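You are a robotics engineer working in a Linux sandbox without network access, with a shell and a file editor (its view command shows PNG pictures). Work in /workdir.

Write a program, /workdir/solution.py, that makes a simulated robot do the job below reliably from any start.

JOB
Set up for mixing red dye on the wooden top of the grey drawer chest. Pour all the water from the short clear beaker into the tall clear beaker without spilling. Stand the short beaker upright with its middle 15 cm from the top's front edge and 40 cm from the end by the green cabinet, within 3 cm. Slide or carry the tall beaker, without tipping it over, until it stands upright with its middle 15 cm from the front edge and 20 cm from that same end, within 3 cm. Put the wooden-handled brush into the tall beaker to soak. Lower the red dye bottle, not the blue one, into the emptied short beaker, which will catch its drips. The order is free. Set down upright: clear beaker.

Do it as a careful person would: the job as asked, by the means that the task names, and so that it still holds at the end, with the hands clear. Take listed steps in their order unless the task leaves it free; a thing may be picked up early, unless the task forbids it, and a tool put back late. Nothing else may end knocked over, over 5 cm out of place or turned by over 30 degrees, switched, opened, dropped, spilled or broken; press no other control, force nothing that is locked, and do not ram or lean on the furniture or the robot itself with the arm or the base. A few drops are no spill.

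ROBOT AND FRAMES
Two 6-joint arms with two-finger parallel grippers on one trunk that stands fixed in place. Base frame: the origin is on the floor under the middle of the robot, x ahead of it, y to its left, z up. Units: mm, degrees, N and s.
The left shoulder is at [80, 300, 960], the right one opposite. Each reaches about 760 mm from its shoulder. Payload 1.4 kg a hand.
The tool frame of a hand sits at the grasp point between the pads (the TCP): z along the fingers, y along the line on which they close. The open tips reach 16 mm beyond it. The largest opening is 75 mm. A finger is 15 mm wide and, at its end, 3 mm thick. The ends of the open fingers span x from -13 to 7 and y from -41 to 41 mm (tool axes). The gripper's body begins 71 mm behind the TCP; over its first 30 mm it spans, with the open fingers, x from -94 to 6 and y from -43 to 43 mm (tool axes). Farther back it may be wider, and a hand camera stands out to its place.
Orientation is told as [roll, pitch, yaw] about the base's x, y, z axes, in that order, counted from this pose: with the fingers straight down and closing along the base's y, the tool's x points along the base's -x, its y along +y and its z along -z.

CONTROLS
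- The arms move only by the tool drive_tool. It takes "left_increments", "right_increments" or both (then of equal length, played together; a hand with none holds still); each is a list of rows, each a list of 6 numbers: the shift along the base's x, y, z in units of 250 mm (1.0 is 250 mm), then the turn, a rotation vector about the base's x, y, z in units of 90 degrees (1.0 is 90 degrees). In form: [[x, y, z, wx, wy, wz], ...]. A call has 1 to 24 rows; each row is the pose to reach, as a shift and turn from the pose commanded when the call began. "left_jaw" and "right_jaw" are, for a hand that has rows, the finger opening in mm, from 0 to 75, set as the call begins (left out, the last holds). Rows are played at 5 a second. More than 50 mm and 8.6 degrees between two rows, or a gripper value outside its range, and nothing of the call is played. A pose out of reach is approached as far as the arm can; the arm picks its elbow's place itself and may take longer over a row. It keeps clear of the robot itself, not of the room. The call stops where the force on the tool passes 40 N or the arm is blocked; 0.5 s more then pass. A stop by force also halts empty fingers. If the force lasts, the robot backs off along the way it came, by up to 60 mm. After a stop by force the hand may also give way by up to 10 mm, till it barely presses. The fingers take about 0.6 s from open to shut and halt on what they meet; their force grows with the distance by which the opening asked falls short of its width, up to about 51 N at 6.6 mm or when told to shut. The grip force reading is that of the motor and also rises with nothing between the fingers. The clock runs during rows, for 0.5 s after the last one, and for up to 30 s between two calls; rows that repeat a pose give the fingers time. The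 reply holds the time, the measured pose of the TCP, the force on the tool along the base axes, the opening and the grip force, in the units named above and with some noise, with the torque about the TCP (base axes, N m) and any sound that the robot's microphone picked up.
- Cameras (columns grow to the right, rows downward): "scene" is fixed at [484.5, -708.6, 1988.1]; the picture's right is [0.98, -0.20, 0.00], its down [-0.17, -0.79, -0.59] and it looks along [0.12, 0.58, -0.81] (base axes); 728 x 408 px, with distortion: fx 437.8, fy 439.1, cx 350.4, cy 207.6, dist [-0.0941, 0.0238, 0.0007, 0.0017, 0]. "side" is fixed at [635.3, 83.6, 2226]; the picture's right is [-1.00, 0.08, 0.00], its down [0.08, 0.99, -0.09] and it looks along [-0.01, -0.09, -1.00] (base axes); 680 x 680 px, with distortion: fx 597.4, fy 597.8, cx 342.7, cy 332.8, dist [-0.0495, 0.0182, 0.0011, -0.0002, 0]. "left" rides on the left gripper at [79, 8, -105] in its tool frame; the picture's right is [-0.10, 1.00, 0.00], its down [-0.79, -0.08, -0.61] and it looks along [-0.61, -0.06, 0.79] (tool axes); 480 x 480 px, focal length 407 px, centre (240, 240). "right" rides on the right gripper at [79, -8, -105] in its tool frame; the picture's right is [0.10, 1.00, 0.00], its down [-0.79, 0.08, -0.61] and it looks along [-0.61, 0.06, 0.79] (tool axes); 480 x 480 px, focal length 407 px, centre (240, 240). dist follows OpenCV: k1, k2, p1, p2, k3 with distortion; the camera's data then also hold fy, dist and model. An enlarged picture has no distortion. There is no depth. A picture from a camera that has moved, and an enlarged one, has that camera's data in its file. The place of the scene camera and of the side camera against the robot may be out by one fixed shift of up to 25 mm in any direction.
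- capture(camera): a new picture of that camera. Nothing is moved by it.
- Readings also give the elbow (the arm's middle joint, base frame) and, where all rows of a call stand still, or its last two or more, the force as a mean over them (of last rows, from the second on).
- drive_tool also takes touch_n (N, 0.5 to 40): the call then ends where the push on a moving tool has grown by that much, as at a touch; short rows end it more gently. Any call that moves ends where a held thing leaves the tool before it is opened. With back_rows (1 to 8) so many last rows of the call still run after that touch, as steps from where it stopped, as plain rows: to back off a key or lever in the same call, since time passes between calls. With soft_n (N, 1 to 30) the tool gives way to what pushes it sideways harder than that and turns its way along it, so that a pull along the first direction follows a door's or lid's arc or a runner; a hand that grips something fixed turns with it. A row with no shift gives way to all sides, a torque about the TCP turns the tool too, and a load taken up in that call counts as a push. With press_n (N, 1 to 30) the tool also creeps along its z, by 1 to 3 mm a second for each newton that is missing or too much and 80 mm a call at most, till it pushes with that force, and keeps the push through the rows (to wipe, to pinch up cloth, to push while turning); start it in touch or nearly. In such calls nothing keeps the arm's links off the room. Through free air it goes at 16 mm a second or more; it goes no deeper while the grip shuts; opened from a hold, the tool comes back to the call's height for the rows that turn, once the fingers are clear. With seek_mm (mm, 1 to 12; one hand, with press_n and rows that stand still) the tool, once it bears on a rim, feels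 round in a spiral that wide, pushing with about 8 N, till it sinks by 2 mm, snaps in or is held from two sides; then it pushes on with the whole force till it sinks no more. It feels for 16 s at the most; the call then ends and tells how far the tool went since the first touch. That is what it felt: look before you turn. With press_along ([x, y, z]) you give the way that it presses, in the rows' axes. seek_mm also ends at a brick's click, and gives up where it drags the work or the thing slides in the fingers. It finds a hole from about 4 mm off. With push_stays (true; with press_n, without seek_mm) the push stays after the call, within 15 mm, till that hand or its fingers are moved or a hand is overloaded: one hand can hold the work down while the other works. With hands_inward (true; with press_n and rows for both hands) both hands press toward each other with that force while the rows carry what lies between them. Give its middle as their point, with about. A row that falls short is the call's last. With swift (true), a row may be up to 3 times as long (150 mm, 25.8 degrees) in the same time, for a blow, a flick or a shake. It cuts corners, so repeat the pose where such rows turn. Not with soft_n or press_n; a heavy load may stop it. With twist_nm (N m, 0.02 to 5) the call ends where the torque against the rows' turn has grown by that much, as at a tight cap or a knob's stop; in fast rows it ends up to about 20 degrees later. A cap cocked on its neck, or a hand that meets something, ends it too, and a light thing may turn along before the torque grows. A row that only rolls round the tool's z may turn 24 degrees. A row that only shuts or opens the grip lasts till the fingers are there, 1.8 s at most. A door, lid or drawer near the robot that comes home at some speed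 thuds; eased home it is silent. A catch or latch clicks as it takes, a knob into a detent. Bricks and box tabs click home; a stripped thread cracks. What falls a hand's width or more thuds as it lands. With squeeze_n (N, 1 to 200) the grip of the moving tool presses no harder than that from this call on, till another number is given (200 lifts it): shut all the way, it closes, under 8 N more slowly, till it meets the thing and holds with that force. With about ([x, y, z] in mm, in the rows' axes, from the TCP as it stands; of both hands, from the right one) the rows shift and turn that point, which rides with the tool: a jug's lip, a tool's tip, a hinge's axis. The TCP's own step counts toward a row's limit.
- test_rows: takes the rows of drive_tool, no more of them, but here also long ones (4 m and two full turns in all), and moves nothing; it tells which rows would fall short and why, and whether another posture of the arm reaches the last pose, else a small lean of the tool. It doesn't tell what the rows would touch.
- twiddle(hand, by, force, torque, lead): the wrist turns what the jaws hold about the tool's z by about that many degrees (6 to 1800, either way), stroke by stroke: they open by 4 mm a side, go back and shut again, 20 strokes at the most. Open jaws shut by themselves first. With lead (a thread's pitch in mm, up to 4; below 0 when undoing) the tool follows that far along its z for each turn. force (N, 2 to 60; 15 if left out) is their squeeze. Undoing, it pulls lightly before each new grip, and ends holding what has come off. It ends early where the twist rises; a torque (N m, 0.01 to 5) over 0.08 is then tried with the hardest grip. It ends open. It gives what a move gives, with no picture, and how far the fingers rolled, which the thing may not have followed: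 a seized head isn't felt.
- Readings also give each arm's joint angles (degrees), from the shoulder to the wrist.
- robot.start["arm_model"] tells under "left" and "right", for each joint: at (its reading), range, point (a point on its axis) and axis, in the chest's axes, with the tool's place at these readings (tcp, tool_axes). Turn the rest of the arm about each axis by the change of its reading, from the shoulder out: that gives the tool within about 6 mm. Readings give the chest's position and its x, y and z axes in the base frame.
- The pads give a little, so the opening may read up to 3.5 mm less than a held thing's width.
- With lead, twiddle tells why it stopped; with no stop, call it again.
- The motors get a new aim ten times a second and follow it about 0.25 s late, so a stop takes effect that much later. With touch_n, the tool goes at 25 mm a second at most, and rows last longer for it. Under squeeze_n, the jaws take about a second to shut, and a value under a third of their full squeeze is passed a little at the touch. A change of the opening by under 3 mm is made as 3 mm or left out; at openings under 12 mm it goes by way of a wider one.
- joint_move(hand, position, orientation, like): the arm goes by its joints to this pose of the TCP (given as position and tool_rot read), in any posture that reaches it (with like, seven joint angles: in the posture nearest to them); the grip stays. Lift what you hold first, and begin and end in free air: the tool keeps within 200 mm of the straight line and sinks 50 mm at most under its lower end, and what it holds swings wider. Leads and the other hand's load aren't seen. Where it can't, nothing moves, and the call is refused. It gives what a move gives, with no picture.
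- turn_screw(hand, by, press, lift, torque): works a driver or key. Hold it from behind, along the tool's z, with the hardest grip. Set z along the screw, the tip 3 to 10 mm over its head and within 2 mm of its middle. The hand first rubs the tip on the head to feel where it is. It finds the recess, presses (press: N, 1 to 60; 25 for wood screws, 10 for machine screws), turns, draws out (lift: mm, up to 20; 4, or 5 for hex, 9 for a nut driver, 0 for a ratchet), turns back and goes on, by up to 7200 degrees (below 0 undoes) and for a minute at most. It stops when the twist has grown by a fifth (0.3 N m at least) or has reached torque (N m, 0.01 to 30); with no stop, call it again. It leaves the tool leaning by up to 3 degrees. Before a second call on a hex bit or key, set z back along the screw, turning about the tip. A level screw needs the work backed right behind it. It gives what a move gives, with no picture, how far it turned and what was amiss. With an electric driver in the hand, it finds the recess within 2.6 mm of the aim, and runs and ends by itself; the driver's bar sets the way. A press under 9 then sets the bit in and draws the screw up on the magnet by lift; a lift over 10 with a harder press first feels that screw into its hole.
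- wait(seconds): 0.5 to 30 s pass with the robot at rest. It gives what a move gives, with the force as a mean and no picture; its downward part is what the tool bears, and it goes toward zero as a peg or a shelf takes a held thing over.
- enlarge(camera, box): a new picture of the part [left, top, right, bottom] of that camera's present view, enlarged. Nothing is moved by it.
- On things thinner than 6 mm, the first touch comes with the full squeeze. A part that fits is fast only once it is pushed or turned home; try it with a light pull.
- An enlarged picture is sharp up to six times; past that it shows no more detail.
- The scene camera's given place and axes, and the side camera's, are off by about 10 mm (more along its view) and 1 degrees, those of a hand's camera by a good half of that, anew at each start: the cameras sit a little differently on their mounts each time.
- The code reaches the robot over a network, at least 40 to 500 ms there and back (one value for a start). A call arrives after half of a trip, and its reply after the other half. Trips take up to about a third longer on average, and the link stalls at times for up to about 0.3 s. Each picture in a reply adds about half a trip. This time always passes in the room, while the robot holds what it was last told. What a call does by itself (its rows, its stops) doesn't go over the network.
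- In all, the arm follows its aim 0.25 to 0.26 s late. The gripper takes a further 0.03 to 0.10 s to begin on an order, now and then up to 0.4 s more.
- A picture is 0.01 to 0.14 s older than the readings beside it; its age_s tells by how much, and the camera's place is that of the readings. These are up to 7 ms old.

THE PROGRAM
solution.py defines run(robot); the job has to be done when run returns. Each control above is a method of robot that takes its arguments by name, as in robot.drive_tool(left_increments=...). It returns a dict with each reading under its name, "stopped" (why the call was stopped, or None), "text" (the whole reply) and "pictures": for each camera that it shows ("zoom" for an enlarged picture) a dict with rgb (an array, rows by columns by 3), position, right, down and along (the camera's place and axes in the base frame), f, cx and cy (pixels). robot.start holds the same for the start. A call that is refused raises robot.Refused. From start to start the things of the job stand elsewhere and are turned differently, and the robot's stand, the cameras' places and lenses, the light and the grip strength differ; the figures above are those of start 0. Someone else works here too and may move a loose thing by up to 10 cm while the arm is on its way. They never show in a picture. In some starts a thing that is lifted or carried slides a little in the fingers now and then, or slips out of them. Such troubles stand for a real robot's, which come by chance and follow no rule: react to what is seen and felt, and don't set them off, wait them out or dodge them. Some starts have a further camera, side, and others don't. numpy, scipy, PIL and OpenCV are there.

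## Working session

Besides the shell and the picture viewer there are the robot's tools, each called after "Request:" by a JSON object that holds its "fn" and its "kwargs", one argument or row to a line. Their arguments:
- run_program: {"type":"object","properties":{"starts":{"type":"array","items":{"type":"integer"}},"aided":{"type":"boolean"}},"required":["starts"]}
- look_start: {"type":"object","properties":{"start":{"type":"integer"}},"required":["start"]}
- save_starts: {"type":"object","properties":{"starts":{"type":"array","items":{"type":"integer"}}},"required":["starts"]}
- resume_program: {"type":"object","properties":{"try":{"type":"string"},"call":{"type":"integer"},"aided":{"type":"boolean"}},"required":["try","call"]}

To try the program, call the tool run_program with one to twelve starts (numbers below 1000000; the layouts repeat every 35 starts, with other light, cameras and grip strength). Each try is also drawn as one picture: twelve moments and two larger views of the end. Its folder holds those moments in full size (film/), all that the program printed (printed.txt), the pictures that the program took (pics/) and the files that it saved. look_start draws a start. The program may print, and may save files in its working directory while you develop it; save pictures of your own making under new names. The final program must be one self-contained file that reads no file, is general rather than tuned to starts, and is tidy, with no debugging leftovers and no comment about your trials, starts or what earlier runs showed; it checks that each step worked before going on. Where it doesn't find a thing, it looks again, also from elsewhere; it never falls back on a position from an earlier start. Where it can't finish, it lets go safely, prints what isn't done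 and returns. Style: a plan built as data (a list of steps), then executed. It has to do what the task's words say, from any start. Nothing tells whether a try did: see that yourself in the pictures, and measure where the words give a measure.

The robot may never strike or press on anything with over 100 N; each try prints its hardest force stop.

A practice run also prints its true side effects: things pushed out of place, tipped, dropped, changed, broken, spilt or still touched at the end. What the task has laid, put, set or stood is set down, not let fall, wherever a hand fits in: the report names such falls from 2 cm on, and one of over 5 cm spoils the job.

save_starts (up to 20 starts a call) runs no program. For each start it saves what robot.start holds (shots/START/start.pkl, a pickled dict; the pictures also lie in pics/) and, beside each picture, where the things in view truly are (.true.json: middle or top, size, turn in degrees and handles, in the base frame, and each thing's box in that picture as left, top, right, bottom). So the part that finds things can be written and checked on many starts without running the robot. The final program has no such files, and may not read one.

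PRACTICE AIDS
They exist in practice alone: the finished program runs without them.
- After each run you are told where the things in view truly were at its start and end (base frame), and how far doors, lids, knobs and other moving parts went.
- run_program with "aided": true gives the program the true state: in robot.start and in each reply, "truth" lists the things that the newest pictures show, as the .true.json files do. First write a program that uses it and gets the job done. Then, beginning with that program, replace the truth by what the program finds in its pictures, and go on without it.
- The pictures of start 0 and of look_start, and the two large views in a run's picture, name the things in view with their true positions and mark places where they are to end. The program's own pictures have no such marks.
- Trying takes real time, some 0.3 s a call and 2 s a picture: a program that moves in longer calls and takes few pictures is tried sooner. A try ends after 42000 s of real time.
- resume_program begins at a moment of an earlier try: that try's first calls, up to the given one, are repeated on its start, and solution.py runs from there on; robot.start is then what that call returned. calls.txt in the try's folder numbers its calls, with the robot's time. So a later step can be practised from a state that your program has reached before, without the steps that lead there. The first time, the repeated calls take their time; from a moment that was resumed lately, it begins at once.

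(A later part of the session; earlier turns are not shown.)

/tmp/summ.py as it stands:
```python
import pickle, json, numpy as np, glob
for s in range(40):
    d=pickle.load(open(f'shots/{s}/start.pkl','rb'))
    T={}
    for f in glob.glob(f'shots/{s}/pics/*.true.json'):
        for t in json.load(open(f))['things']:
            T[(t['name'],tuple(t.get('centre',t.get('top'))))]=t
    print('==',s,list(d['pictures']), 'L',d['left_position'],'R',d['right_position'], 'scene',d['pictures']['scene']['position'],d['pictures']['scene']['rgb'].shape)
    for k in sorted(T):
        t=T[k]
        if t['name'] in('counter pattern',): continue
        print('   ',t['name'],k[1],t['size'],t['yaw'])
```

```bash
cd /workdir; sed -i "s/t\['size'\],t\['yaw'\]/t.get('size'),t.get('yaw'), '' if 'size' in t else t/" /tmp/summ.py; python3 /tmp/summ.py
```

```text
== 0 ['scene', 'right', 'left', 'side'] L [306.0, 299.2, 1033.2] R [236.6, -462.7, 1034.5] scene [ 484.5 -708.6 1988.1] (408, 728, 3)
    cement brush (325.0, 149.0, 928.0) [188.0, 28.0, 16.0] 98.0 
    dye bottle (637.0, 420.0, 985.0) [52.0, 51.0, 130.0] 20.0 
    dye bottle (706.0, 471.0, 985.0) [52.0, 51.0, 130.0] 95.0 
    measuring beaker (621.0, -32.0, 995.0) [100.0, 98.0, 150.0] -148.0 
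    pattern chest top (639.0, -23.0, 920.0) [1000.0, 580.0] -85.0 
    rinse beaker (573.0, 219.0, 970.0) [80.0, 78.0, 100.0] -4.0 
== 1 ['scene', 'right', 'left', 'side'] L [306.8, 302.7, 884.9] R [306.0, -302.3, 884.1] scene [  89.7  499.6 1904.1] (408, 728, 3)
    cement brush (450.0, 185.0, 928.0) [188.0, 28.0, 16.0] 85.0 
    dye bottle (657.0, 470.0, 985.0) [52.0, 51.0, 130.0] -13.0 
    measuring beaker (695.0, -76.0, 995.0) [100.0, 98.0, 150.0] 89.0 
    pattern chest size thirty-five drawer (619.0, -13.0, 799.0) None None {'name': 'pattern chest size thirty-five drawer', 'centre': [619.0, -13.0, 799.0], 'handles': [[365.0, -30.0, 822.0]], 'moves': 'slides', 'axis': [-1.0, -0.06, 0.0], 'now': 0.0, 'shut_open': [0.0, 437.0], 'box': [0, 202, 480, 397]}
    pattern chest top (726.0, -6.0, 920.0) [1000.0, 580.0] -86.0 
    quarter pattern (691.0, -304.0, 780.0) [264.0, 147.0, 1.0] -89.0 
    rinse beaker (667.0, 166.0, 970.0) [80.0, 78.0, 100.0] -85.0 
    vamp pattern (654.0, 177.0, 780.0) [220.0, 216.0, 1.0] -94.0 
== 2 ['scene', 'right', 'left', 'side'] L [306.2, 300.6, 1030.0] R [240.6, -466.0, 1033.8] scene [ 588.  -956.8 1729.4] (408, 728, 3)
    cement brush (369.0, 194.0, 928.0) [188.0, 28.0, 16.0] 89.0 
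    dye bottle (585.0, 182.0, 985.0) [52.0, 51.0, 130.0] 149.0 
    dye bottle (736.0, 345.0, 985.0) [52.0, 51.0, 130.0] 92.0 
    measuring beaker (612.0, -177.0, 995.0) [100.0, 98.0, 150.0] 2.0 
    pattern chest top (641.0, -49.0, 920.0) [1000.0, 580.0] -88.0 
    rinse beaker (563.0, 11.0, 970.0) [80.0, 78.0, 100.0] 158.0 
== 3 ['scene', 'right', 'left', 'side'] L [305.3, 302.6, 1032.7] R [237.4, -461.0, 1034.3] scene [  504.8 -1173.6  2225.6] (408, 728, 3)
    cement brush (389.0, -278.0, 928.0) [188.0, 28.0, 16.0] -119.0 
    dye bottle (660.0, 67.0, 985.0) [52.0, 51.0, 130.0] 37.0 
    measuring beaker (647.0, -465.0, 995.0) [100.0, 98.0, 150.0] 174.0 
    pattern chest size thirty-five drawer (539.0, -231.0, 799.0) None None {'name': 'pattern chest size thirty-five drawer', 'centre': [539.0, -231.0, 799.0], 'handles': [[286.0, -252.0, 822.0]], 'moves': 'slides', 'axis': [-1.0, -0.08, 0.0], 'now': 0.0, 'shut_open': [0.0, 437.0], 'box': [0, 8, 156, 84]}
    pattern chest top (647.0, -222.0, 920.0) [1000.0, 580.0] -85.0 
    rinse beaker (625.0, -251.0, 970.0) [80.0, 78.0, 100.0] 170.0 
== 4 ['scene', 'right', 'left', 'side'] L [299.3, 246.1, 885.3] R [307.0, -300.2, 884.4] scene [ 894.9 -547.6 1943. ] (408, 728, 3)
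    cement brush (418.0, 157.0, 928.0) [188.0, 28.0, 16.0] 103.0 
    dye bottle (638.0, 281.0, 985.0) [52.0, 51.0, 130.0] -6.0 
    measuring beaker (626.0, 20.0, 995.0) [100.0, 98.0, 150.0] -165.0 
    pattern chest size thirty-five drawer (589.0, 99.0, 799.0) None None {'name': 'pattern chest size thirty-five drawer', 'centre': [589.0, 99.0, 799.0], 'handles': [[336.0, 76.0, 822.0]], 'moves': 'slides', 'axis': [-1.0, -0.09, 0.0], 'now': 0.0, 'shut_open': [0.0, 437.0], 'box': [0, 168, 480, 383]}
    pattern chest size thirty-seven drawer (589.0, 99.0, 585.0) None None {'name': 'pattern chest size thirty-seven drawer', 'centre': [589.0, 99.0, 585.0], 'handles': [[336.0, 76.0, 608.0]], 'moves': 'slides', 'axis': [-1.0, -0.09, 0.0], 'now': 0.0, 'shut_open': [0.0, 437.0], 'box': [0, 43, 480, 173]}
    pattern chest size thirty-six drawer (589.0, 99.0, 692.0) None None {'name': 'pattern chest size thirty-six drawer', 'centre': [589.0, 99.0, 692.0], 'handles': [[336.0, 76.0, 716.0]], 'moves': 'slides', 'axis': [-1.0, -0.09, 0.0], 'now': 0.0, 'shut_open': [0.0, 437.0], 'box': [0, 90, 480, 238]}
    pattern chest top (697.0, 109.0, 920.0) [1000.0, 580.0] -85.0 
    quarter pattern (670.0, -190.0, 780.0) [264.0, 147.0, 1.0] -88.0 
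    rinse beaker (627.0, 177.0, 970.0) [80.0, 78.0, 100.0] -131.0 
    vamp pattern (620.0, 290.0, 780.0) [220.0, 216.0, 1.0] -92.0 
== 5 ['scene', 'right', 'left', 'side'] L [236.2, 463.2, 1034.7] R [305.2, -302.0, 883.8] scene [ 271.1 -849.5 1874.5] (408, 728, 3)
    cement brush (440.0, 53.0, 928.0) [188.0, 28.0, 16.0] -163.0 
    dye bottle (753.0, 241.0, 985.0) [52.0, 51.0, 130.0] -147.0 
    measuring beaker (601.0, -157.0, 995.0) [100.0, 98.0, 150.0] 99.0 
    pattern chest size thirty-five drawer (605.0, -162.0, 799.0) None None {'name': 'pattern chest size thirty-five drawer', 'centre': [605.0, -162.0, 799.0], 'handles': [[352.0, -187.0, 822.0]], 'moves': 'slides', 'axis': [-1.0, -0.1, 0.0], 'now': 0.0, 'shut_open': [0.0, 437.0], 'box': [0, 172, 113, 264]}
    pattern chest size thirty-seven drawer (605.0, -162.0, 585.0) None None {'name': 'pattern chest size thirty-seven drawer', 'centre': [605.0, -162.0, 585.0], 'handles': [[352.0, -187.0, 608.0]], 'moves': 'slides', 'axis': [-1.0, -0.1, 0.0], 'now': 0.0, 'shut_open': [0.0, 437.0], 'box': [0, 97, 151, 154]}
    pattern chest size thirty-six drawer (605.0, -162.0, 692.0) None None {'name': 'pattern chest size thirty-six drawer', 'centre': [605.0, -162.0, 692.0], 'handles': [[352.0, -187.0, 716.0]], 'moves': 'slides', 'axis': [-1.0, -0.1, 0.0], 'now': 0.0, 'shut_open': [0.0, 437.0], 'box': [0, 128, 135, 201]}
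    pattern chest top (712.0, -152.0, 920.0) [1000.0, 580.0] -84.0 
    rinse beaker (604.0, -28.0, 970.0) [80.0, 78.0, 100.0] -155.0 
== 6 ['scene', 'right', 'left', 'side'] L [237.9, 461.4, 1034.2] R [306.3, -302.1, 884.0] scene [  -9.3  564.  2267.8] (408, 728, 3)
    cement brush (415.0, 149.0, 928.0) [188.0, 28.0, 16.0] 88.0 
    dye bottle (645.0, 347.0, 985.0) [52.0, 51.0, 130.0] -179.0 
    measuring beaker (569.0, -43.0, 995.0) [100.0, 98.0, 150.0] 12.0 
    pattern chest size thirty-five drawer (598.0, -30.0, 799.0) None None {'name': 'pattern chest size thirty-five drawer', 'centre': [598.0, -30.0, 799.0], 'handles': [[345.0, -52.0, 822.0]], 'moves': 'slides', 'axis': [-1.0, -0.09, 0.0], 'now': 0.0, 'shut_open': [0.0, 437.0], 'box': [0, 165, 248, 282]}
    pattern chest size thirty-six drawer (598.0, -30.0, 692.0) None None {'name': 'pattern chest size thirty-six drawer', 'centre': [598.0, -30.0, 692.0], 'handles': [[345.0, -52.0, 716.0]], 'moves': 'slides', 'axis': [-1.0, -0.09, 0.0], 'now': 0.0, 'shut_open': [0.0, 437.0], 'box': [0, 123, 248, 241]}
    pattern chest top (706.0, -20.0, 920.0) [1000.0, 580.0] -85.0 
    quarter pattern (678.0, -319.0, 780.0) [264.0, 147.0, 1.0] -88.0 
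    rinse beaker (535.0, 185.0, 970.0) [80.0, 78.0, 100.0] 148.0 
== 7 ['scene', 'right', 'left', 'side'] L [305.0, 300.3, 884.6] R [306.4, -299.5, 884.5] scene [ 794.2 -776.2 1959.7] (408, 728, 3)
    cement brush (466.0, 10.0, 928.0) [188.0, 28.0, 16.0] 96.0 
    dye bottle (693.0, 151.0, 985.0) [52.0, 51.0, 130.0] -47.0 
    measuring beaker (677.0, -147.0, 995.0) [100.0, 98.0, 150.0] 179.0 
    pattern chest size thirty-five drawer (632.0, -98.0, 799.0) None None {'name': 'pattern chest size thirty-five drawer', 'centre': [632.0, -98.0, 799.0], 'handles': [[379.0, -127.0, 822.0]], 'moves': 'slides', 'axis': [-0.99, -0.11, 0.0], 'now': 0.0, 'shut_open': [0.0, 437.0], 'box': [0, 187, 347, 370]}
    pattern chest size thirty-six drawer (632.0, -98.0, 692.0) None None {'name': 'pattern chest size thirty-six drawer', 'centre': [632.0, -98.0, 692.0], 'handles': [[379.0, -127.0, 716.0]], 'moves': 'slides', 'axis': [-0.99, -0.11, 0.0], 'now': 0.0, 'shut_open': [0.0, 437.0], 'box': [0, 121, 329, 232]}
    pattern chest top (739.0, -86.0, 920.0) [1000.0, 580.0] -84.0 
    quarter pattern (718.0, -385.0, 780.0) [264.0, 147.0, 1.0] -87.0 
    rinse beaker (649.0, 42.0, 970.0) [80.0, 78.0, 100.0] -47.0 
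== 8 ['scene', 'right', 'left', 'side'] L [305.6, 299.1, 1032.9] R [236.8, -462.9, 1034.4] scene [ 576.5  658.1 1947.6] (408, 728, 3)
    cement brush (425.0, 86.0, 928.0) [188.0, 28.0, 16.0] -99.0 
    dye bottle (644.0, 210.0, 985.0) [52.0, 51.0, 130.0] 47.0 
    measuring beaker (630.0, -139.0, 995.0) [100.0, 98.0, 150.0] 86.0 
    pattern chest top (655.0, -71.0, 920.0) [1000.0, 580.0] -97.0 
    rinse beaker (620.0, 115.0, 970.0) [80.0, 78.0, 100.0] 172.0 
== 9 ['scene', 'right', 'left', 'side'] L [236.9, 463.2, 1034.4] R [395.9, -298.9, 884.0] scene [1165.5 -277.1 1924.3] (408, 728, 3)
    cement brush (542.0, 269.0, 928.0) [188.0, 28.0, 16.0] -95.0 
    dye bottle (506.0, 748.0, 985.0) [52.0, 51.0, 130.0] 136.0 
    dye bottle (554.0, 674.0, 985.0) [52.0, 51.0, 130.0] -158.0 
    measuring beaker (754.0, 309.0, 995.0) [100.0, 98.0, 150.0] -158.0 
    pattern chest size thirty-five drawer (597.0, 358.0, 799.0) None None {'name': 'pattern chest size thirty-five drawer', 'centre': [597.0, 358.0, 799.0], 'handles': [[421.0, 175.0, 822.0]], 'moves': 'slides', 'axis': [-0.69, -0.72, 0.0], 'now': 0.0, 'shut_open': [0.0, 437.0], 'box': [0, 0, 218, 364]}
    pattern chest top (672.0, 436.0, 920.0) [1000.0, 580.0] -44.0 
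    rinse beaker (551.0, 476.0, 970.0) [80.0, 78.0, 100.0] -20.0 
== 10 ['scene', 'right', 'left', 'side'] L [305.4, 298.1, 1032.7] R [236.7, -463.0, 1034.4] scene [ 588.8 -856.2 1884.7] (408, 728, 3)
    cement brush (382.0, 119.0, 928.0) [188.0, 28.0, 16.0] 96.0 
    dye bottle (778.0, 179.0, 985.0) [52.0, 51.0, 130.0] -91.0 
    measuring beaker (569.0, -115.0, 995.0) [100.0, 98.0, 150.0] -178.0 
    pattern chest top (651.0, -76.0, 920.0) [1000.0, 580.0] -95.0 
    rinse beaker (601.0, 75.0, 970.0) [80.0, 78.0, 100.0] 139.0 
== 11 ['scene', 'right', 'left', 'side'] L [237.4, 462.2, 1034.4] R [292.9, -378.5, 884.3] scene [  77.6 -641.7 1861.5] (408, 728, 3)
    cement brush (381.0, 144.0, 928.0) [188.0, 28.0, 16.0] -81.0 
    dye bottle (753.0, 162.0, 985.0) [52.0, 51.0, 130.0] -112.0 
    measuring beaker (585.0, -105.0, 995.0) [100.0, 98.0, 150.0] -172.0 
    pattern chest size thirty-five drawer (548.0, -48.0, 799.0) None None {'name': 'pattern chest size thirty-five drawer', 'centre': [548.0, -48.0, 799.0], 'handles': [[294.0, -63.0, 822.0]], 'moves': 'slides', 'axis': [-1.0, -0.06, 0.0], 'now': 0.0, 'shut_open': [0.0, 437.0], 'box': [0, 124, 213, 212]}
    pattern chest top (655.0, -41.0, 920.0) [1000.0, 580.0] -86.0 
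    rinse beaker (536.0, 37.0, 970.0) [80.0, 78.0, 100.0] -130.0 
== 12 ['scene', 'right', 'left', 'side'] L [305.3, 302.5, 884.7] R [307.0, -299.5, 884.3] scene [ 658.3 -971.  1657.3] (408, 728, 3)
    cement brush (423.0, 279.0, 928.0) [188.0, 28.0, 16.0] 77.0 
    dye bottle (666.0, 418.0, 985.0) [52.0, 51.0, 130.0] -86.0 
    measuring beaker (669.0, -29.0, 995.0) [100.0, 98.0, 150.0] -82.0 
    pattern chest size thirty-five drawer (608.0, -43.0, 799.0) None None {'name': 'pattern chest size thirty-five drawer', 'centre': [608.0, -43.0, 799.0], 'handles': [[354.0, -40.0, 822.0]], 'moves': 'slides', 'axis': [-1.0, 0.01, 0.0], 'now': 0.0, 'shut_open': [0.0, 437.0], 'box': [0, 216, 480, 395]}
    pattern chest size thirty-six drawer (608.0, -43.0, 692.0) None None {'name': 'pattern chest size thirty-six drawer', 'centre': [608.0, -43.0, 692.0], 'handles': [[354.0, -40.0, 716.0]], 'moves': 'slides', 'axis': [-1.0, 0.01, 0.0], 'now': 0.0, 'shut_open': [0.0, 437.0], 'box': [0, 143, 471, 252]}
    pattern chest top (715.0, -44.0, 920.0) [1000.0, 580.0] -91.0 
    rinse beaker (680.0, 199.0, 970.0) [80.0, 78.0, 100.0] 21.0 
    vamp pattern (657.0, 144.0, 780.0) [220.0, 216.0, 1.0] -98.0 
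== 13 ['scene', 'right', 'left', 'side'] L [236.4, 462.8, 1034.1] R [305.4, -302.2, 884.0] scene [ 629.6  883.5 2234.5] (408, 728, 3)
    cement brush (378.0, 193.0, 928.0) [188.0, 28.0, 16.0] -94.0 
    dye bottle (591.0, 319.0, 985.0) [52.0, 51.0, 130.0] -86.0 
    measuring beaker (622.0, 77.0, 995.0) [100.0, 98.0, 150.0] 18.0 
    pattern chest size thirty-five drawer (566.0, -16.0, 799.0) None None {'name': 'pattern chest size thirty-five drawer', 'centre': [566.0, -16.0, 799.0], 'handles': [[312.0, -34.0, 822.0]], 'moves': 'slides', 'axis': [-1.0, -0.07, 0.0], 'now': 0.0, 'shut_open': [0.0, 437.0], 'box': [0, 138, 259, 273]}
    pattern chest size thirty-six drawer (566.0, -16.0, 692.0) None None {'name': 'pattern chest size thirty-six drawer', 'centre': [566.0, -16.0, 692.0], 'handles': [[312.0, -34.0, 716.0]], 'moves': 'slides', 'axis': [-1.0, -0.07, 0.0], 'now': 0.0, 'shut_open': [0.0, 437.0], 'box': [0, 100, 266, 214]}
    pattern chest top (673.0, -9.0, 920.0) [1000.0, 580.0] -86.0 
    rinse beaker (649.0, 219.0, 970.0) [80.0, 78.0, 100.0] -90.0 
== 14 ['scene', 'right', 'left', 'side'] L [305.1, 302.7, 1033.0] R [236.9, -462.9, 1034.4] scene [ 548.3 -587.4 1990.1] (408, 728, 3)
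    cement brush (374.0, 160.0, 928.0) [188.0, 28.0, 16.0] -101.0 
    dye bottle (689.0, 310.0, 985.0) [52.0, 51.0, 130.0] -1.0 
    measuring beaker (598.0, 66.0, 995.0) [100.0, 98.0, 150.0] 5.0 
    pattern chest size thirty-five drawer (555.0, 98.0, 799.0) None None {'name': 'pattern chest size thirty-five drawer', 'centre': [555.0, 98.0, 799.0], 'handles': [[301.0, 100.0, 822.0]], 'moves': 'slides', 'axis': [-1.0, 0.01, 0.0], 'now': 0.0, 'shut_open': [0.0, 437.0], 'box': [0, 63, 480, 174]}
    pattern chest top (663.0, 98.0, 920.0) [1000.0, 580.0] -90.0 
    rinse beaker (581.0, 190.0, 970.0) [80.0, 78.0, 100.0] 91.0 
== 15 ['scene', 'right', 'left', 'side'] L [306.0, 301.9, 1032.3] R [237.1, -463.0, 1034.6] scene [ 459.6 -586.6 1966.3] (408, 728, 3)
    cement brush (370.0, 211.0, 928.0) [188.0, 28.0, 16.0] -89.0 
    dye bottle (743.0, 286.0, 985.0) [52.0, 51.0, 130.0] 84.0 
    measuring beaker (479.0, 37.0, 995.0) [100.0, 98.0, 150.0] -87.0 
    pattern chest size thirty-five drawer (518.0, 109.0, 799.0) None None {'name': 'pattern chest size thirty-five drawer', 'centre': [518.0, 109.0, 799.0], 'handles': [[264.0, 118.0, 822.0]], 'moves': 'slides', 'axis': [-1.0, 0.04, 0.0], 'now': 0.0, 'shut_open': [0.0, 437.0], 'box': [0, 17, 480, 130]}
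    pattern chest size thirty-six drawer (518.0, 109.0, 692.0) None None {'name': 'pattern chest size thirty-six drawer', 'centre': [518.0, 109.0, 692.0], 'handles': [[264.0, 118.0, 716.0]], 'moves': 'slides', 'axis': [-1.0, 0.04, 0.0], 'now': 0.0, 'shut_open': [0.0, 437.0], 'box': [0, 0, 480, 65]}
    pattern chest top (626.0, 105.0, 920.0) [1000.0, 580.0] -92.0 
    rinse beaker (532.0, 197.0, 970.0) [80.0, 78.0, 100.0] 28.0 
== 16 ['scene', 'right', 'left', 'side'] L [236.9, 462.0, 1034.0] R [292.0, -378.1, 884.5] scene [ 143.9  422.8 2020.1] (408, 728, 3)
    cement brush (366.0, 148.0, 928.0) [188.0, 28.0, 16.0] 106.0 
    dye bottle (475.0, 141.0, 985.0) [52.0, 51.0, 130.0] -168.0 
    measuring beaker (544.0, -116.0, 995.0) [100.0, 98.0, 150.0] 75.0 
    pattern chest size thirty-five drawer (559.0, -71.0, 799.0) None None {'name': 'pattern chest size thirty-five drawer', 'centre': [559.0, -71.0, 799.0], 'handles': [[306.0, -94.0, 822.0]], 'moves': 'slides', 'axis': [-1.0, -0.09, 0.0], 'now': 0.0, 'shut_open': [0.0, 437.0], 'box': [0, 116, 166, 214]}
< truncated lines 133-189 >
...], 'handles': [[339.0, -51.0, 716.0]], 'moves': 'slides', 'axis': [-1.0, -0.07, 0.0], 'now': 0.0, 'shut_open': [0.0, 437.0], 'box': [0, 112, 480, 239]}
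    pattern chest top (700.0, -27.0, 920.0) [1000.0, 580.0] -86.0 
    rinse beaker (585.0, 8.0, 970.0) [80.0, 78.0, 100.0] -133.0 
    vamp pattern (628.0, 155.0, 780.0) [220.0, 216.0, 1.0] -94.0 
== 24 ['scene', 'right', 'left', 'side'] L [305.1, 300.3, 1032.8] R [236.5, -463.1, 1034.2] scene [ 518.9 -963.6 1797.7] (408, 728, 3)
    cement brush (343.0, 113.0, 928.0) [188.0, 28.0, 16.0] 92.0 
    dye bottle (666.0, 160.0, 985.0) [52.0, 51.0, 130.0] -12.0 
    dye bottle (721.0, 370.0, 985.0) [52.0, 51.0, 130.0] 91.0 
    measuring beaker (598.0, -182.0, 995.0) [100.0, 98.0, 150.0] -85.0 
    pattern chest top (623.0, -104.0, 920.0) [1000.0, 580.0] -89.0 
    rinse beaker (563.0, -13.0, 970.0) [80.0, 78.0, 100.0] 177.0 
== 25 ['scene', 'right', 'left', 'side'] L [305.9, 301.4, 1033.2] R [236.6, -463.4, 1034.5] scene [-143.4 -888.6 2180.2] (408, 728, 3)
    cement brush (368.0, 60.0, 928.0) [188.0, 28.0, 16.0] -85.0 
    dye bottle (668.0, 199.0, 985.0) [52.0, 51.0, 130.0] -81.0 
    dye bottle (719.0, 275.0, 985.0) [52.0, 51.0, 130.0] 94.0 
    measuring beaker (622.0, -221.0, 995.0) [100.0, 98.0, 150.0] 91.0 
    pattern chest top (642.0, -201.0, 920.0) [1000.0, 580.0] -86.0 
    rinse beaker (604.0, -61.0, 970.0) [80.0, 78.0, 100.0] -14.0 
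== 26 ['scene', 'right', 'left', 'side'] L [304.7, 299.9, 1033.2] R [236.6, -462.8, 1034.8] scene [ 825.   831.7 1812.1] (408, 728, 3)
    cement brush (415.0, 33.0, 928.0) [188.0, 28.0, 16.0] -155.0 
    dye bottle (674.0, 246.0, 985.0) [52.0, 51.0, 130.0] 138.0 
    measuring beaker (619.0, -86.0, 995.0) [100.0, 98.0, 150.0] 95.0 
    pattern chest size thirty-five drawer (565.0, 39.0, 799.0) None None {'name': 'pattern chest size thirty-five drawer', 'centre': [565.0, 39.0, 799.0], 'handles': [[312.0, 59.0, 822.0]], 'moves': 'slides', 'axis': [-1.0, 0.08, 0.0], 'now': 0.0, 'shut_open': [0.0, 437.0], 'box': [0, 85, 480, 184]}
    pattern chest top (673.0, 31.0, 920.0) [1000.0, 580.0] -95.0 
    rinse beaker (662.0, 123.0, 970.0) [80.0, 78.0, 100.0] 115.0 
== 27 ['scene', 'right', 'left', 'side'] L [298.5, 246.4, 884.5] R [300.2, -246.2, 884.1] scene [  64.7 -654.1 1898.3] (408, 728, 3)
    cement brush (388.0, -75.0, 928.0) [188.0, 28.0, 16.0] -102.0 
    dye bottle (665.0, 121.0, 985.0) [52.0, 51.0, 130.0] -112.0 
    measuring beaker (576.0, -306.0, 995.0) [100.0, 98.0, 150.0] 91.0 
    pattern chest size thirty-five drawer (573.0, -154.0, 799.0) None None {'name': 'pattern chest size thirty-five drawer', 'centre': [573.0, -154.0, 799.0], 'handles': [[319.0, -152.0, 822.0]], 'moves': 'slides', 'axis': [-1.0, 0.01, 0.0], 'now': 0.0, 'shut_open': [0.0, 437.0], 'box': [0, 202, 456, 396]}
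    pattern chest size thirty-seven drawer (573.0, -154.0, 585.0) None None {'name': 'pattern chest size thirty-seven drawer', 'centre': [573.0, -154.0, 585.0], 'handles': [[319.0, -152.0, 608.0]], 'moves': 'slides', 'axis': [-1.0, 0.01, 0.0], 'now': 0.0, 'shut_open': [0.0, 437.0], 'box': [0, 85, 359, 159]}
    pattern chest size thirty-six drawer (573.0, -154.0, 692.0) None None {'name': 'pattern chest size thirty-six drawer', 'centre': [573.0, -154.0, 692.0], 'handles': [[319.0, -152.0, 716.0]], 'moves': 'slides', 'axis': [-1.0, 0.01, 0.0], 'now': 0.0, 'shut_open': [0.0, 437.0], 'box': [0, 128, 399, 233]}
    pattern chest top (681.0, -155.0, 920.0) [1000.0, 580.0] -91.0 
    rinse beaker (574.0, -128.0, 970.0) [80.0, 78.0, 100.0] 13.0 
    vamp pattern (622.0, 32.0, 780.0) [220.0, 216.0, 1.0] -98.0 
== 28 ['scene', 'right', 'left', 'side'] L [306.1, 297.4, 1033.2] R [237.3, -462.9, 1034.7] scene [ 515.4 -792.2 1930. ] (408, 728, 3)
    cement brush (409.0, -37.0, 928.0) [188.0, 28.0, 16.0] 167.0 
    dye bottle (642.0, 166.0, 985.0) [52.0, 51.0, 130.0] 168.0 
    dye bottle (733.0, 310.0, 985.0) [52.0, 51.0, 130.0] 94.0 
    measuring beaker (571.0, -157.0, 995.0) [100.0, 98.0, 150.0] -126.0 
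    pattern chest top (645.0, -43.0, 920.0) [1000.0, 580.0] -86.0 
    rinse beaker (569.0, 23.0, 970.0) [80.0, 78.0, 100.0] 123.0 
== 29 ['scene', 'right', 'left', 'side'] L [377.8, 408.5, 885.0] R [306.4, -302.6, 884.4] scene [ 195.1 -669.2 2000.2] (408, 728, 3)
    cement brush (426.0, -22.0, 928.0) [188.0, 28.0, 16.0] -99.0 
    dye bottle (617.0, -16.0, 985.0) [52.0, 51.0, 130.0] 86.0 
    measuring beaker (676.0, -282.0, 995.0) [100.0, 98.0, 150.0] 93.0 
    pattern chest size thirty-five drawer (584.0, -186.0, 799.0) None None {'name': 'pattern chest size thirty-five drawer', 'centre': [584.0, -186.0, 799.0], 'handles': [[331.0, -194.0, 822.0]], 'moves': 'slides', 'axis': [-1.0, -0.03, 0.0], 'now': 0.0, 'shut_open': [0.0, 437.0], 'box': [0, 81, 45, 176]}
    pattern chest size thirty-seven drawer (584.0, -186.0, 585.0) None None {'name': 'pattern chest size thirty-seven drawer', 'centre': [584.0, -186.0, 585.0], 'handles': [[331.0, -194.0, 608.0]], 'moves': 'slides', 'axis': [-1.0, -0.03, 0.0], 'now': 0.0, 'shut_open': [0.0, 437.0], 'box': [0, 14, 132, 77]}
    pattern chest size thirty-six drawer (584.0, -186.0, 692.0) None None {'name': 'pattern chest size thirty-six drawer', 'centre': [584.0, -186.0, 692.0], 'handles': [[331.0, -194.0, 716.0]], 'moves': 'slides', 'axis': [-1.0, -0.03, 0.0], 'now': 0.0, 'shut_open': [0.0, 437.0], 'box': [0, 38, 100, 132]}
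    pattern chest top (692.0, -182.0, 920.0) [1000.0, 580.0] -88.0 
    rinse beaker (629.0, -130.0, 970.0) [80.0, 78.0, 100.0] -91.0 
== 30 ['scene', 'right', 'left', 'side'] L [236.5, 463.0, 1034.3] R [299.7, -246.0, 883.8] scene [ 127.8  400.6 2001.1] (408, 728, 3)
    cement brush (382.0, 82.0, 928.0) [188.0, 28.0, 16.0] -104.0 
    dye bottle (605.0, 281.0, 985.0) [52.0, 51.0, 130.0] 63.0 
    measuring beaker (578.0, -112.0, 995.0) [100.0, 98.0, 150.0] 172.0 
    pattern chest size thirty-five drawer (567.0, -56.0, 799.0) None None {'name': 'pattern chest size thirty-five drawer', 'centre': [567.0, -56.0, 799.0], 'handles': [[313.0, -70.0, 822.0]], 'moves': 'slides', 'axis': [-1.0, -0.06, 0.0], 'now': 0.0, 'shut_open': [0.0, 437.0], 'box': [0, 154, 213, 251]}
    pattern chest size thirty-seven drawer (567.0, -56.0, 585.0) None None {'name': 'pattern chest size thirty-seven drawer', 'centre': [567.0, -56.0, 585.0], 'handles': [[313.0, -70.0, 608.0]], 'moves': 'slides', 'axis': [-1.0, -0.06, 0.0], 'now': 0.0, 'shut_open': [0.0, 437.0], 'box': [0, 86, 220, 172]}
    pattern chest size thirty-six drawer (567.0, -56.0, 692.0) None None {'name': 'pattern chest size thirty-six drawer', 'centre': [567.0, -56.0, 692.0], 'handles': [[313.0, -70.0, 716.0]], 'moves': 'slides', 'axis': [-1.0, -0.06, 0.0], 'now': 0.0, 'shut_open': [0.0, 437.0], 'box': [0, 114, 217, 220]}
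    pattern chest top (674.0, -50.0, 920.0) [1000.0, 580.0] -87.0 
    rinse beaker (572.0, 50.0, 970.0) [80.0, 78.0, 100.0] 148.0 
== 31 ['scene', 'right', 'left', 'side'] L [237.9, 464.3, 1034.7] R [304.7, -302.0, 884.1] scene [ 895.1 -629.5 1969.2] (408, 728, 3)
    cement brush (366.0, 144.0, 928.0) [188.0, 28.0, 16.0] 79.0 
    dye bottle (586.0, 431.0, 985.0) [52.0, 51.0, 130.0] -66.0 
    measuring beaker (672.0, 49.0, 995.0) [100.0, 98.0, 150.0] -10.0 
    pattern chest size thirty-five drawer (565.0, -30.0, 799.0) None None {'name': 'pattern chest size thirty-five drawer', 'centre': [565.0, -30.0, 799.0], 'handles': [[312.0, -55.0, 822.0]], 'moves': 'slides', 'axis': [-1.0, -0.1, 0.0], 'now': 0.0, 'shut_open': [0.0, 437.0], 'box': [0, 128, 251, 233]}
    pattern chest size thirty-six drawer (565.0, -30.0, 692.0) None None {'name': 'pattern chest size thirty-six drawer', 'centre': [565.0, -30.0, 692.0], 'handles': [[312.0, -55.0, 716.0]], 'moves': 'slides', 'axis': [-1.0, -0.1, 0.0], 'now': 0.0, 'shut_open': [0.0, 437.0], 'box': [0, 92, 255, 201]}
    pattern chest top (672.0, -20.0, 920.0) [1000.0, 580.0] -84.0 
    rinse beaker (610.0, 267.0, 970.0) [80.0, 78.0, 100.0] -164.0 
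== 32 ['scene', 'right', 'left', 'side'] L [305.0, 300.4, 888.4] R [307.0, -301.7, 884.3] scene [ 669.8 -864.  1652.8] (408, 728, 3)
    cement brush (457.0, 88.0, 928.0) [188.0, 28.0, 16.0] 87.0 
    dye bottle (728.0, 418.0, 985.0) [52.0, 51.0, 130.0] -28.0 
    measuring beaker (624.0, 23.0, 995.0) [100.0, 98.0, 150.0] -58.0 
    pattern chest size thirty-five drawer (608.0, 67.0, 799.0) None None {'name': 'pattern chest size thirty-five drawer', 'centre': [608.0, 67.0, 799.0], 'handles': [[354.0, 60.0, 822.0]], 'moves': 'slides', 'axis': [-1.0, -0.03, 0.0], 'now': 0.0, 'shut_open': [0.0, 437.0], 'box': [0, 197, 480, 374]}
    pattern chest size thirty-six drawer (608.0, 67.0, 692.0) None None {'name': 'pattern chest size thirty-six drawer', 'centre': [608.0, 67.0, 692.0], 'handles': [[354.0, 60.0, 716.0]], 'moves': 'slides', 'axis': [-1.0, -0.03, 0.0], 'now': 0.0, 'shut_open': [0.0, 437.0], 'box': [0, 120, 480, 236]}
    pattern chest top (716.0, 69.0, 920.0) [1000.0, 580.0] -89.0 
    rinse beaker (637.0, 229.0, 970.0) [80.0, 78.0, 100.0] 165.0 
    vamp pattern (651.0, 255.0, 780.0) [220.0, 216.0, 1.0] -96.0 
== 33 ['scene', 'right', 'left', 'side'] L [305.9, 297.5, 1032.6] R [236.6, -461.9, 1034.0] scene [ 431.  -795.6 1894.9] (408, 728, 3)
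    cement brush (417.0, 201.0, 928.0) [188.0, 28.0, 16.0] 66.0 
    dye bottle (671.0, 274.0, 985.0) [52.0, 51.0, 130.0] 155.0 
    measuring beaker (554.0, -159.0, 995.0) [100.0, 98.0, 150.0] -93.0 
    pattern chest top (682.0, -45.0, 920.0) [1000.0, 580.0] -93.0 
    rinse beaker (603.0, 127.0, 970.0) [80.0, 78.0, 100.0] 72.0 
== 34 ['scene', 'right', 'left', 'side'] L [236.4, 463.2, 1034.5] R [308.5, -302.1, 884.5] scene [ 462.  -774.  1886.8] (408, 728, 3)
    cement brush (411.0, 172.0, 928.0) [188.0, 28.0, 16.0] 97.0 
    dye bottle (643.0, 398.0, 985.0) [52.0, 51.0, 130.0] -38.0 
    measuring beaker (622.0, -50.0, 995.0) [100.0, 98.0, 150.0] 169.0 
    pattern chest size thirty-five drawer (590.0, -37.0, 799.0) None None {'name': 'pattern chest size thirty-five drawer', 'centre': [590.0, -37.0, 799.0], 'handles': [[337.0, -68.0, 822.0]], 'moves': 'slides', 'axis': [-0.99, -0.12, 0.0], 'now': 0.0, 'shut_open': [0.0, 437.0], 'box': [0, 148, 219, 276]}
    pattern chest size thirty-six drawer (590.0, -37.0, 692.0) None None {'name': 'pattern chest size thirty-six drawer', 'centre': [590.0, -37.0, 692.0], 'handles': [[337.0, -68.0, 716.0]], 'moves': 'slides', 'axis': [-0.99, -0.12, 0.0], 'now': 0.0, 'shut_open': [0.0, 437.0], 'box': [0, 109, 221, 203]}
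    pattern chest top (697.0, -25.0, 920.0) [1000.0, 580.0] -83.0 
    rinse beaker (610.0, 150.0, 970.0) [80.0, 78.0, 100.0] 52.0 
== 35 ['scene', 'right', 'left', 'side'] L [306.0, 299.5, 1033.1] R [236.6, -462.6, 1034.7] scene [ 272.7 -739.1 1911.2] (408, 728, 3)
    cement brush (325.0, 149.0, 928.0) [188.0, 28.0, 16.0] 98.0 
    dye bottle (637.0, 420.0, 985.0) [52.0, 51.0, 130.0] 20.0 
    dye bottle (706.0, 471.0, 985.0) [52.0, 51.0, 130.0] 95.0 
    measuring beaker (621.0, -32.0, 995.0) [100.0, 98.0, 150.0] -148.0 
    pattern chest top (639.0, -23.0, 920.0) [1000.0, 580.0] -85.0 
    rinse beaker (573.0, 219.0, 970.0) [80.0, 78.0, 100.0] -4.0 
== 36 ['scene', 'right', 'left', 'side'] L [307.0, 301.1, 884.7] R [306.0, -302.5, 883.9] scene [ 840.1  625.2 1989.5] (408, 728, 3)
    cement brush (450.0, 185.0, 928.0) [188.0, 28.0, 16.0] 85.0 
    dye bottle (657.0, 470.0, 985.0) [52.0, 51.0, 130.0] -13.0 
    measuring beaker (695.0, -76.0, 995.0) [100.0, 98.0, 150.0] 89.0 
    pattern chest size thirty-five drawer (619.0, -13.0, 799.0) None None {'name': 'pattern chest size thirty-five drawer', 'centre': [619.0, -13.0, 799.0], 'handles': [[365.0, -30.0, 822.0]], 'moves': 'slides', 'axis': [-1.0, -0.06, 0.0], 'now': 0.0, 'shut_open': [0.0, 437.0], 'box': [0, 201, 480, 405]}
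    pattern chest top (726.0, -6.0, 920.0) [1000.0, 580.0] -86.0 
    quarter pattern (691.0, -304.0, 780.0) [264.0, 147.0, 1.0] -89.0 
    rinse beaker (667.0, 166.0, 970.0) [80.0, 78.0, 100.0] -85.0 
    vamp pattern (654.0, 177.0, 780.0) [220.0, 216.0, 1.0] -94.0 
== 37 ['scene', 'right', 'left', 'side'] L [306.1, 302.2, 1030.7] R [240.7, -465.9, 1034.8] scene [ 532.1 -886.7 1826.6] (408, 728, 3)
    cement brush (369.0, 194.0, 928.0) [188.0, 28.0, 16.0] 89.0 
    dye bottle (585.0, 182.0, 985.0) [52.0, 51.0, 130.0] 149.0 
    dye bottle (736.0, 345.0, 985.0) [52.0, 51.0, 130.0] 92.0 
    measuring beaker (612.0, -177.0, 995.0) [100.0, 98.0, 150.0] 2.0 
    pattern chest top (641.0, -49.0, 920.0) [1000.0, 580.0] -88.0 
    rinse beaker (563.0, 11.0, 970.0) [80.0, 78.0, 100.0] 158.0 
== 38 ['scene', 'right', 'left', 'side'] L [305.3, 300.0, 1032.8] R [236.5, -462.0, 1034.3] scene [ 514.6 -879.  2016.7] (408, 728, 3)
    cement brush (389.0, -278.0, 928.0) [188.0, 28.0, 16.0] -119.0 
    dye bottle (660.0, 67.0, 985.0) [52.0, 51.0, 130.0] 37.0 
    measuring beaker (647.0, -465.0, 995.0) [100.0, 98.0, 150.0] 174.0 
    pattern chest size thirty-five drawer (539.0, -231.0, 799.0) None None {'name': 'pattern chest size thirty-five drawer', 'centre': [539.0, -231.0, 799.0], 'handles': [[286.0, -252.0, 822.0]], 'moves': 'slides', 'axis': [-1.0, -0.08, 0.0], 'now': 0.0, 'shut_open': [0.0, 437.0], 'box': [0, 11, 170, 91]}
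    pattern chest top (647.0, -222.0, 920.0) [1000.0, 580.0] -85.0 
    rinse beaker (625.0, -251.0, 970.0) [80.0, 78.0, 100.0] 170.0 
== 39 ['scene', 'right', 'left', 'side'] L [298.2, 243.9, 884.8] R [306.8, -302.0, 884.0] scene [ 803.8 -558.1 1958.9] (408, 728, 3)
    cement brush (418.0, 157.0, 928.0) [188.0, 28.0, 16.0] 103.0 
    dye bottle (638.0, 281.0, 985.0) [52.0, 51.0, 130.0] -6.0 
    measuring beaker (626.0, 20.0, 995.0) [100.0, 98.0, 150.0] -165.0 
    pattern chest size thirty-five drawer (589.0, 99.0, 799.0) None None {'name': 'pattern chest size thirty-five drawer', 'centre': [589.0, 99.0, 799.0], 'handles': [[336.0, 76.0, 822.0]], 'moves': 'slides', 'axis': [-1.0, -0.09, 0.0], 'now': 0.0, 'shut_open': [0.0, 437.0], 'box': [0, 176, 480, 372]}
    pattern chest size thirty-seven drawer (589.0, 99.0, 585.0) None None {'name': 'pattern chest size thirty-seven drawer', 'centre': [589.0, 99.0, 585.0], 'handles': [[336.0, 76.0, 608.0]], 'moves': 'slides', 'axis': [-1.0, -0.09, 0.0], 'now': 0.0, 'shut_open': [0.0, 437.0], 'box': [0, 57, 480, 174]}
    pattern chest size thirty-six drawer (589.0, 99.0, 692.0) None None {'name': 'pattern chest size thirty-six drawer', 'centre': [589.0, 99.0, 692.0], 'handles': [[336.0, 76.0, 716.0]], 'moves': 'slides', 'axis': [-1.0, -0.09, 0.0], 'now': 0.0, 'shut_open': [0.0, 437.0], 'box': [0, 102, 480, 233]}
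    pattern chest top (697.0, 109.0, 920.0) [1000.0, 580.0] -85.0 
    rinse beaker (627.0, 177.0, 970.0) [80.0, 78.0, 100.0] -131.0 
```

```bash
cd /workdir; mkdir -p v; cat > /tmp/mont.py <<'E'
import pickle, numpy as np, cv2,sys
def mont(ims,cols):
    h=max(i.shape[0] for i in ims); w=max(i.shape[1] for i in ims)
    rows=(len(ims)+cols-1)//cols
    M=np.zeros((rows*h,cols*w,3),np.uint8)
    for k,i in enumerate(ims):
        M[k//cols*h:k//cols*h+i.shape[0],k%cols*w:k%cols*w+i.shape[1]]=i
    return M
for name,cam,rng,cols in [('a','side',range(0,6),3),('b','side',range(6,12),3),('c','scene',range(0,9),3)]:
    ims=[]
    for s in rng:
        d=pickle.load(open(f'shots/{s}/start.pkl','rb'))
        i=d['pictures'][cam]['rgb'][:,:,::-1].copy()
        cv2.putText(i,str(s),(5,25),0,0.9,(0,255,255),2)
        ims.append(i)
    cv2.imwrite(f'v/m{name}.png',mont(ims,cols))
E
python3 /tmp/mont.py; python3 - <<'E'
import pickle
for s in range(40):
    d=pickle.load(open(f'/workdir/shots/{s}/start.pkl','rb'))
    p=d['pictures']
    print(s,'side' in p and (p['side']['position'],p['side']['along'],p['side']['f'],p['side']['rgb'].shape[0]), p['scene']['f'], d['chest position'][2])
E
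```

```text
0 (array([ 635.3,   83.6, 2226. ]), array([-0.0073, -0.0872, -0.9962]), 597.4, 680) 437.8 960.0
1 (array([ 667.8,  380.1, 2143.5]), array([-0.0498, -0.2394, -0.9697]), 659.1, 680) 399.6 960.0
2 (array([ 363.7,  107. , 2196.2]), array([ 0.0526, -0.1491, -0.9874]), 612.0, 680) 434.1 960.0
3 (array([ 497.6, -457.7, 2220.3]), array([ 0.0708,  0.2113, -0.9748]), 621.4, 680) 522.0 960.0
4 (array([ 713.3,  363.9, 2171.1]), array([-0.0943, -0.2216, -0.9706]), 613.9, 680) 336.0 960.0
5 (array([ 668. ,  150.4, 2241.9]), array([-0.0457, -0.1822, -0.9822]), 669.3, 680) 522.0 960.1
6 (array([ 500.2, -290.4, 2169.3]), array([ 0.1513,  0.2811, -0.9477]), 559.7, 680) 478.9 960.1
7 (array([ 567.9,  306.7, 2132.8]), array([ 0.019 , -0.2817, -0.9593]), 707.9, 680) 381.9 960.1
8 (array([ 782.9, -438.7, 2141.7]), array([-0.1714,  0.2322, -0.9574]), 545.1, 680) 401.9 960.1
9 (array([ 185.1,  595.5, 2201.3]), array([ 0.217 , -0.2148, -0.9522]), 740.5, 680) 474.2 959.9
10 (array([ 469.2,  -83.8, 2221.7]), array([ 0.0576,  0.0022, -0.9983]), 641.6, 680) 383.5 959.9
11 (array([ 603.6, -221.8, 2197.7]), array([-0.0305,  0.1291, -0.9912]), 564.5, 680) 443.9 960.0
12 (array([ 528.5, -111.3, 2193.7]), array([ 0.0923,  0.0365, -0.9951]), 573.7, 680) 402.3 959.9
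13 (array([ 428.5, -138.7, 2180.6]), array([ 0.1298,  0.0666, -0.9893]), 583.0, 680) 522.0 959.8
14 (array([ 236.5,  -97.5, 2142.1]), array([ 0.2647,  0.1254, -0.9561]), 596.2, 680) 420.8 960.0
15 (array([ 147. ,    8.6, 2116.7]), array([ 0.3074,  0.0479, -0.9504]), 572.5, 680) 426.7 959.8
16 (array([ 849.7, -208.8, 2187.3]), array([-0.2   ,  0.075 , -0.9769]), 567.6, 680) 488.6 959.6
17 (array([ 656.7,  275.9, 2196.6]), array([-0.0781, -0.1494, -0.9857]), 594.7, 680) 365.5 960.0
18 (array([ 698. , -104.9, 2224.9]), array([-0.0799,  0.06  , -0.995 ]), 518.9, 680) 359.6 960.2
19 (array([ 243.8, -106.7, 2292.2]), array([ 0.1049, -0.1976, -0.9747]), 575.9, 680) 452.8 960.2
20 (array([ 564.3,  -96.2, 2294. ]), array([ 0.1237,  0.1412, -0.9822]), 647.5, 680) 347.8 960.0
21 (array([ 712. ,  807.6, 2155.1]), array([-0.1015, -0.7577, -0.6447]), 869.2, 680) 507.4 959.9
22 (array([ 773.2,  -89.7, 2251.5]), array([-0.1373, -0.1092, -0.9845]), 561.7, 680) 482.8 960.0
23 (array([ 496.7, -286.9, 2164.7]), array([ 0.1395,  0.2506, -0.958 ]), 564.0, 680) 400.3 959.9
24 (array([ 660.3,   89.4, 2206.2]), array([-0.1057, -0.1499, -0.983 ]), 575.9, 680) 438.2 959.8
25 (array([ 729. , -316.2, 2221.3]), array([-0.0953,  0.1648, -0.9817]), 473.6, 680) 522.0 960.1
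26 (array([ 822.4, -259.2, 2158.7]), array([-0.2017,  0.1324, -0.9705]), 604.9, 680) 417.1 960.1
27 (array([ 722.7, -264.4, 2193.1]), array([-0.127 ,  0.0482, -0.9907]), 595.9, 680) 522.0 960.0
28 (array([ 819.9,  -59.5, 2203.9]), array([-0.2201, -0.0096, -0.9754]), 680.7, 680) 447.8 960.0
29 (array([ 737.1, -431.4, 2196. ]), array([-0.1278,  0.156 , -0.9795]), 517.3, 680) 522.0 960.0
30 (array([ 561.9, -426.7, 2144.2]), array([ 0.0422,  0.2996, -0.9531]), 681.8, 680) 485.0 959.9
31 (array([ 370.9, -175.6, 2169. ]), array([ 0.1905,  0.1452, -0.9709]), 533.4, 680) 334.7 960.0
32 (array([ 715.4,  -43.2, 2197.1]), array([-0.1182,  0.0273, -0.9926]), 574.7, 680) 419.8 959.9
33 (array([ 585.6,   78.9, 2222. ]), array([-0.0144, -0.083 , -0.9964]), 661.4, 680) 463.2 960.0
34 (array([ 424.5, -256.7, 2171.8]), array([ 0.2081,  0.2504, -0.9455]), 530.8, 680) 487.0 959.8
35 (array([ 632.4,  146.6, 2217.8]), array([-3.000e-04, -8.320e-02, -9.965e-01]), 612.5, 680) 522.0 959.9
36 (array([ 520. ,   69.6, 2204.1]), array([ 0.1597, -0.0144, -0.9871]), 625.9, 680) 425.9 960.1
37 (array([ 424.2,  -14.4, 2217.8]), array([ 0.1013, -0.0053, -0.9948]), 709.7, 680) 440.9 960.0
38 (array([ 615. ,  188.8, 2178. ]), array([-0.0955, -0.3531, -0.9307]), 655.3, 680) 460.6 959.9
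39 (array([ 431.3,  204.9, 2183.5]), array([ 0.1212, -0.1241, -0.9848]), 591.7, 680) 352.8 959.8
```

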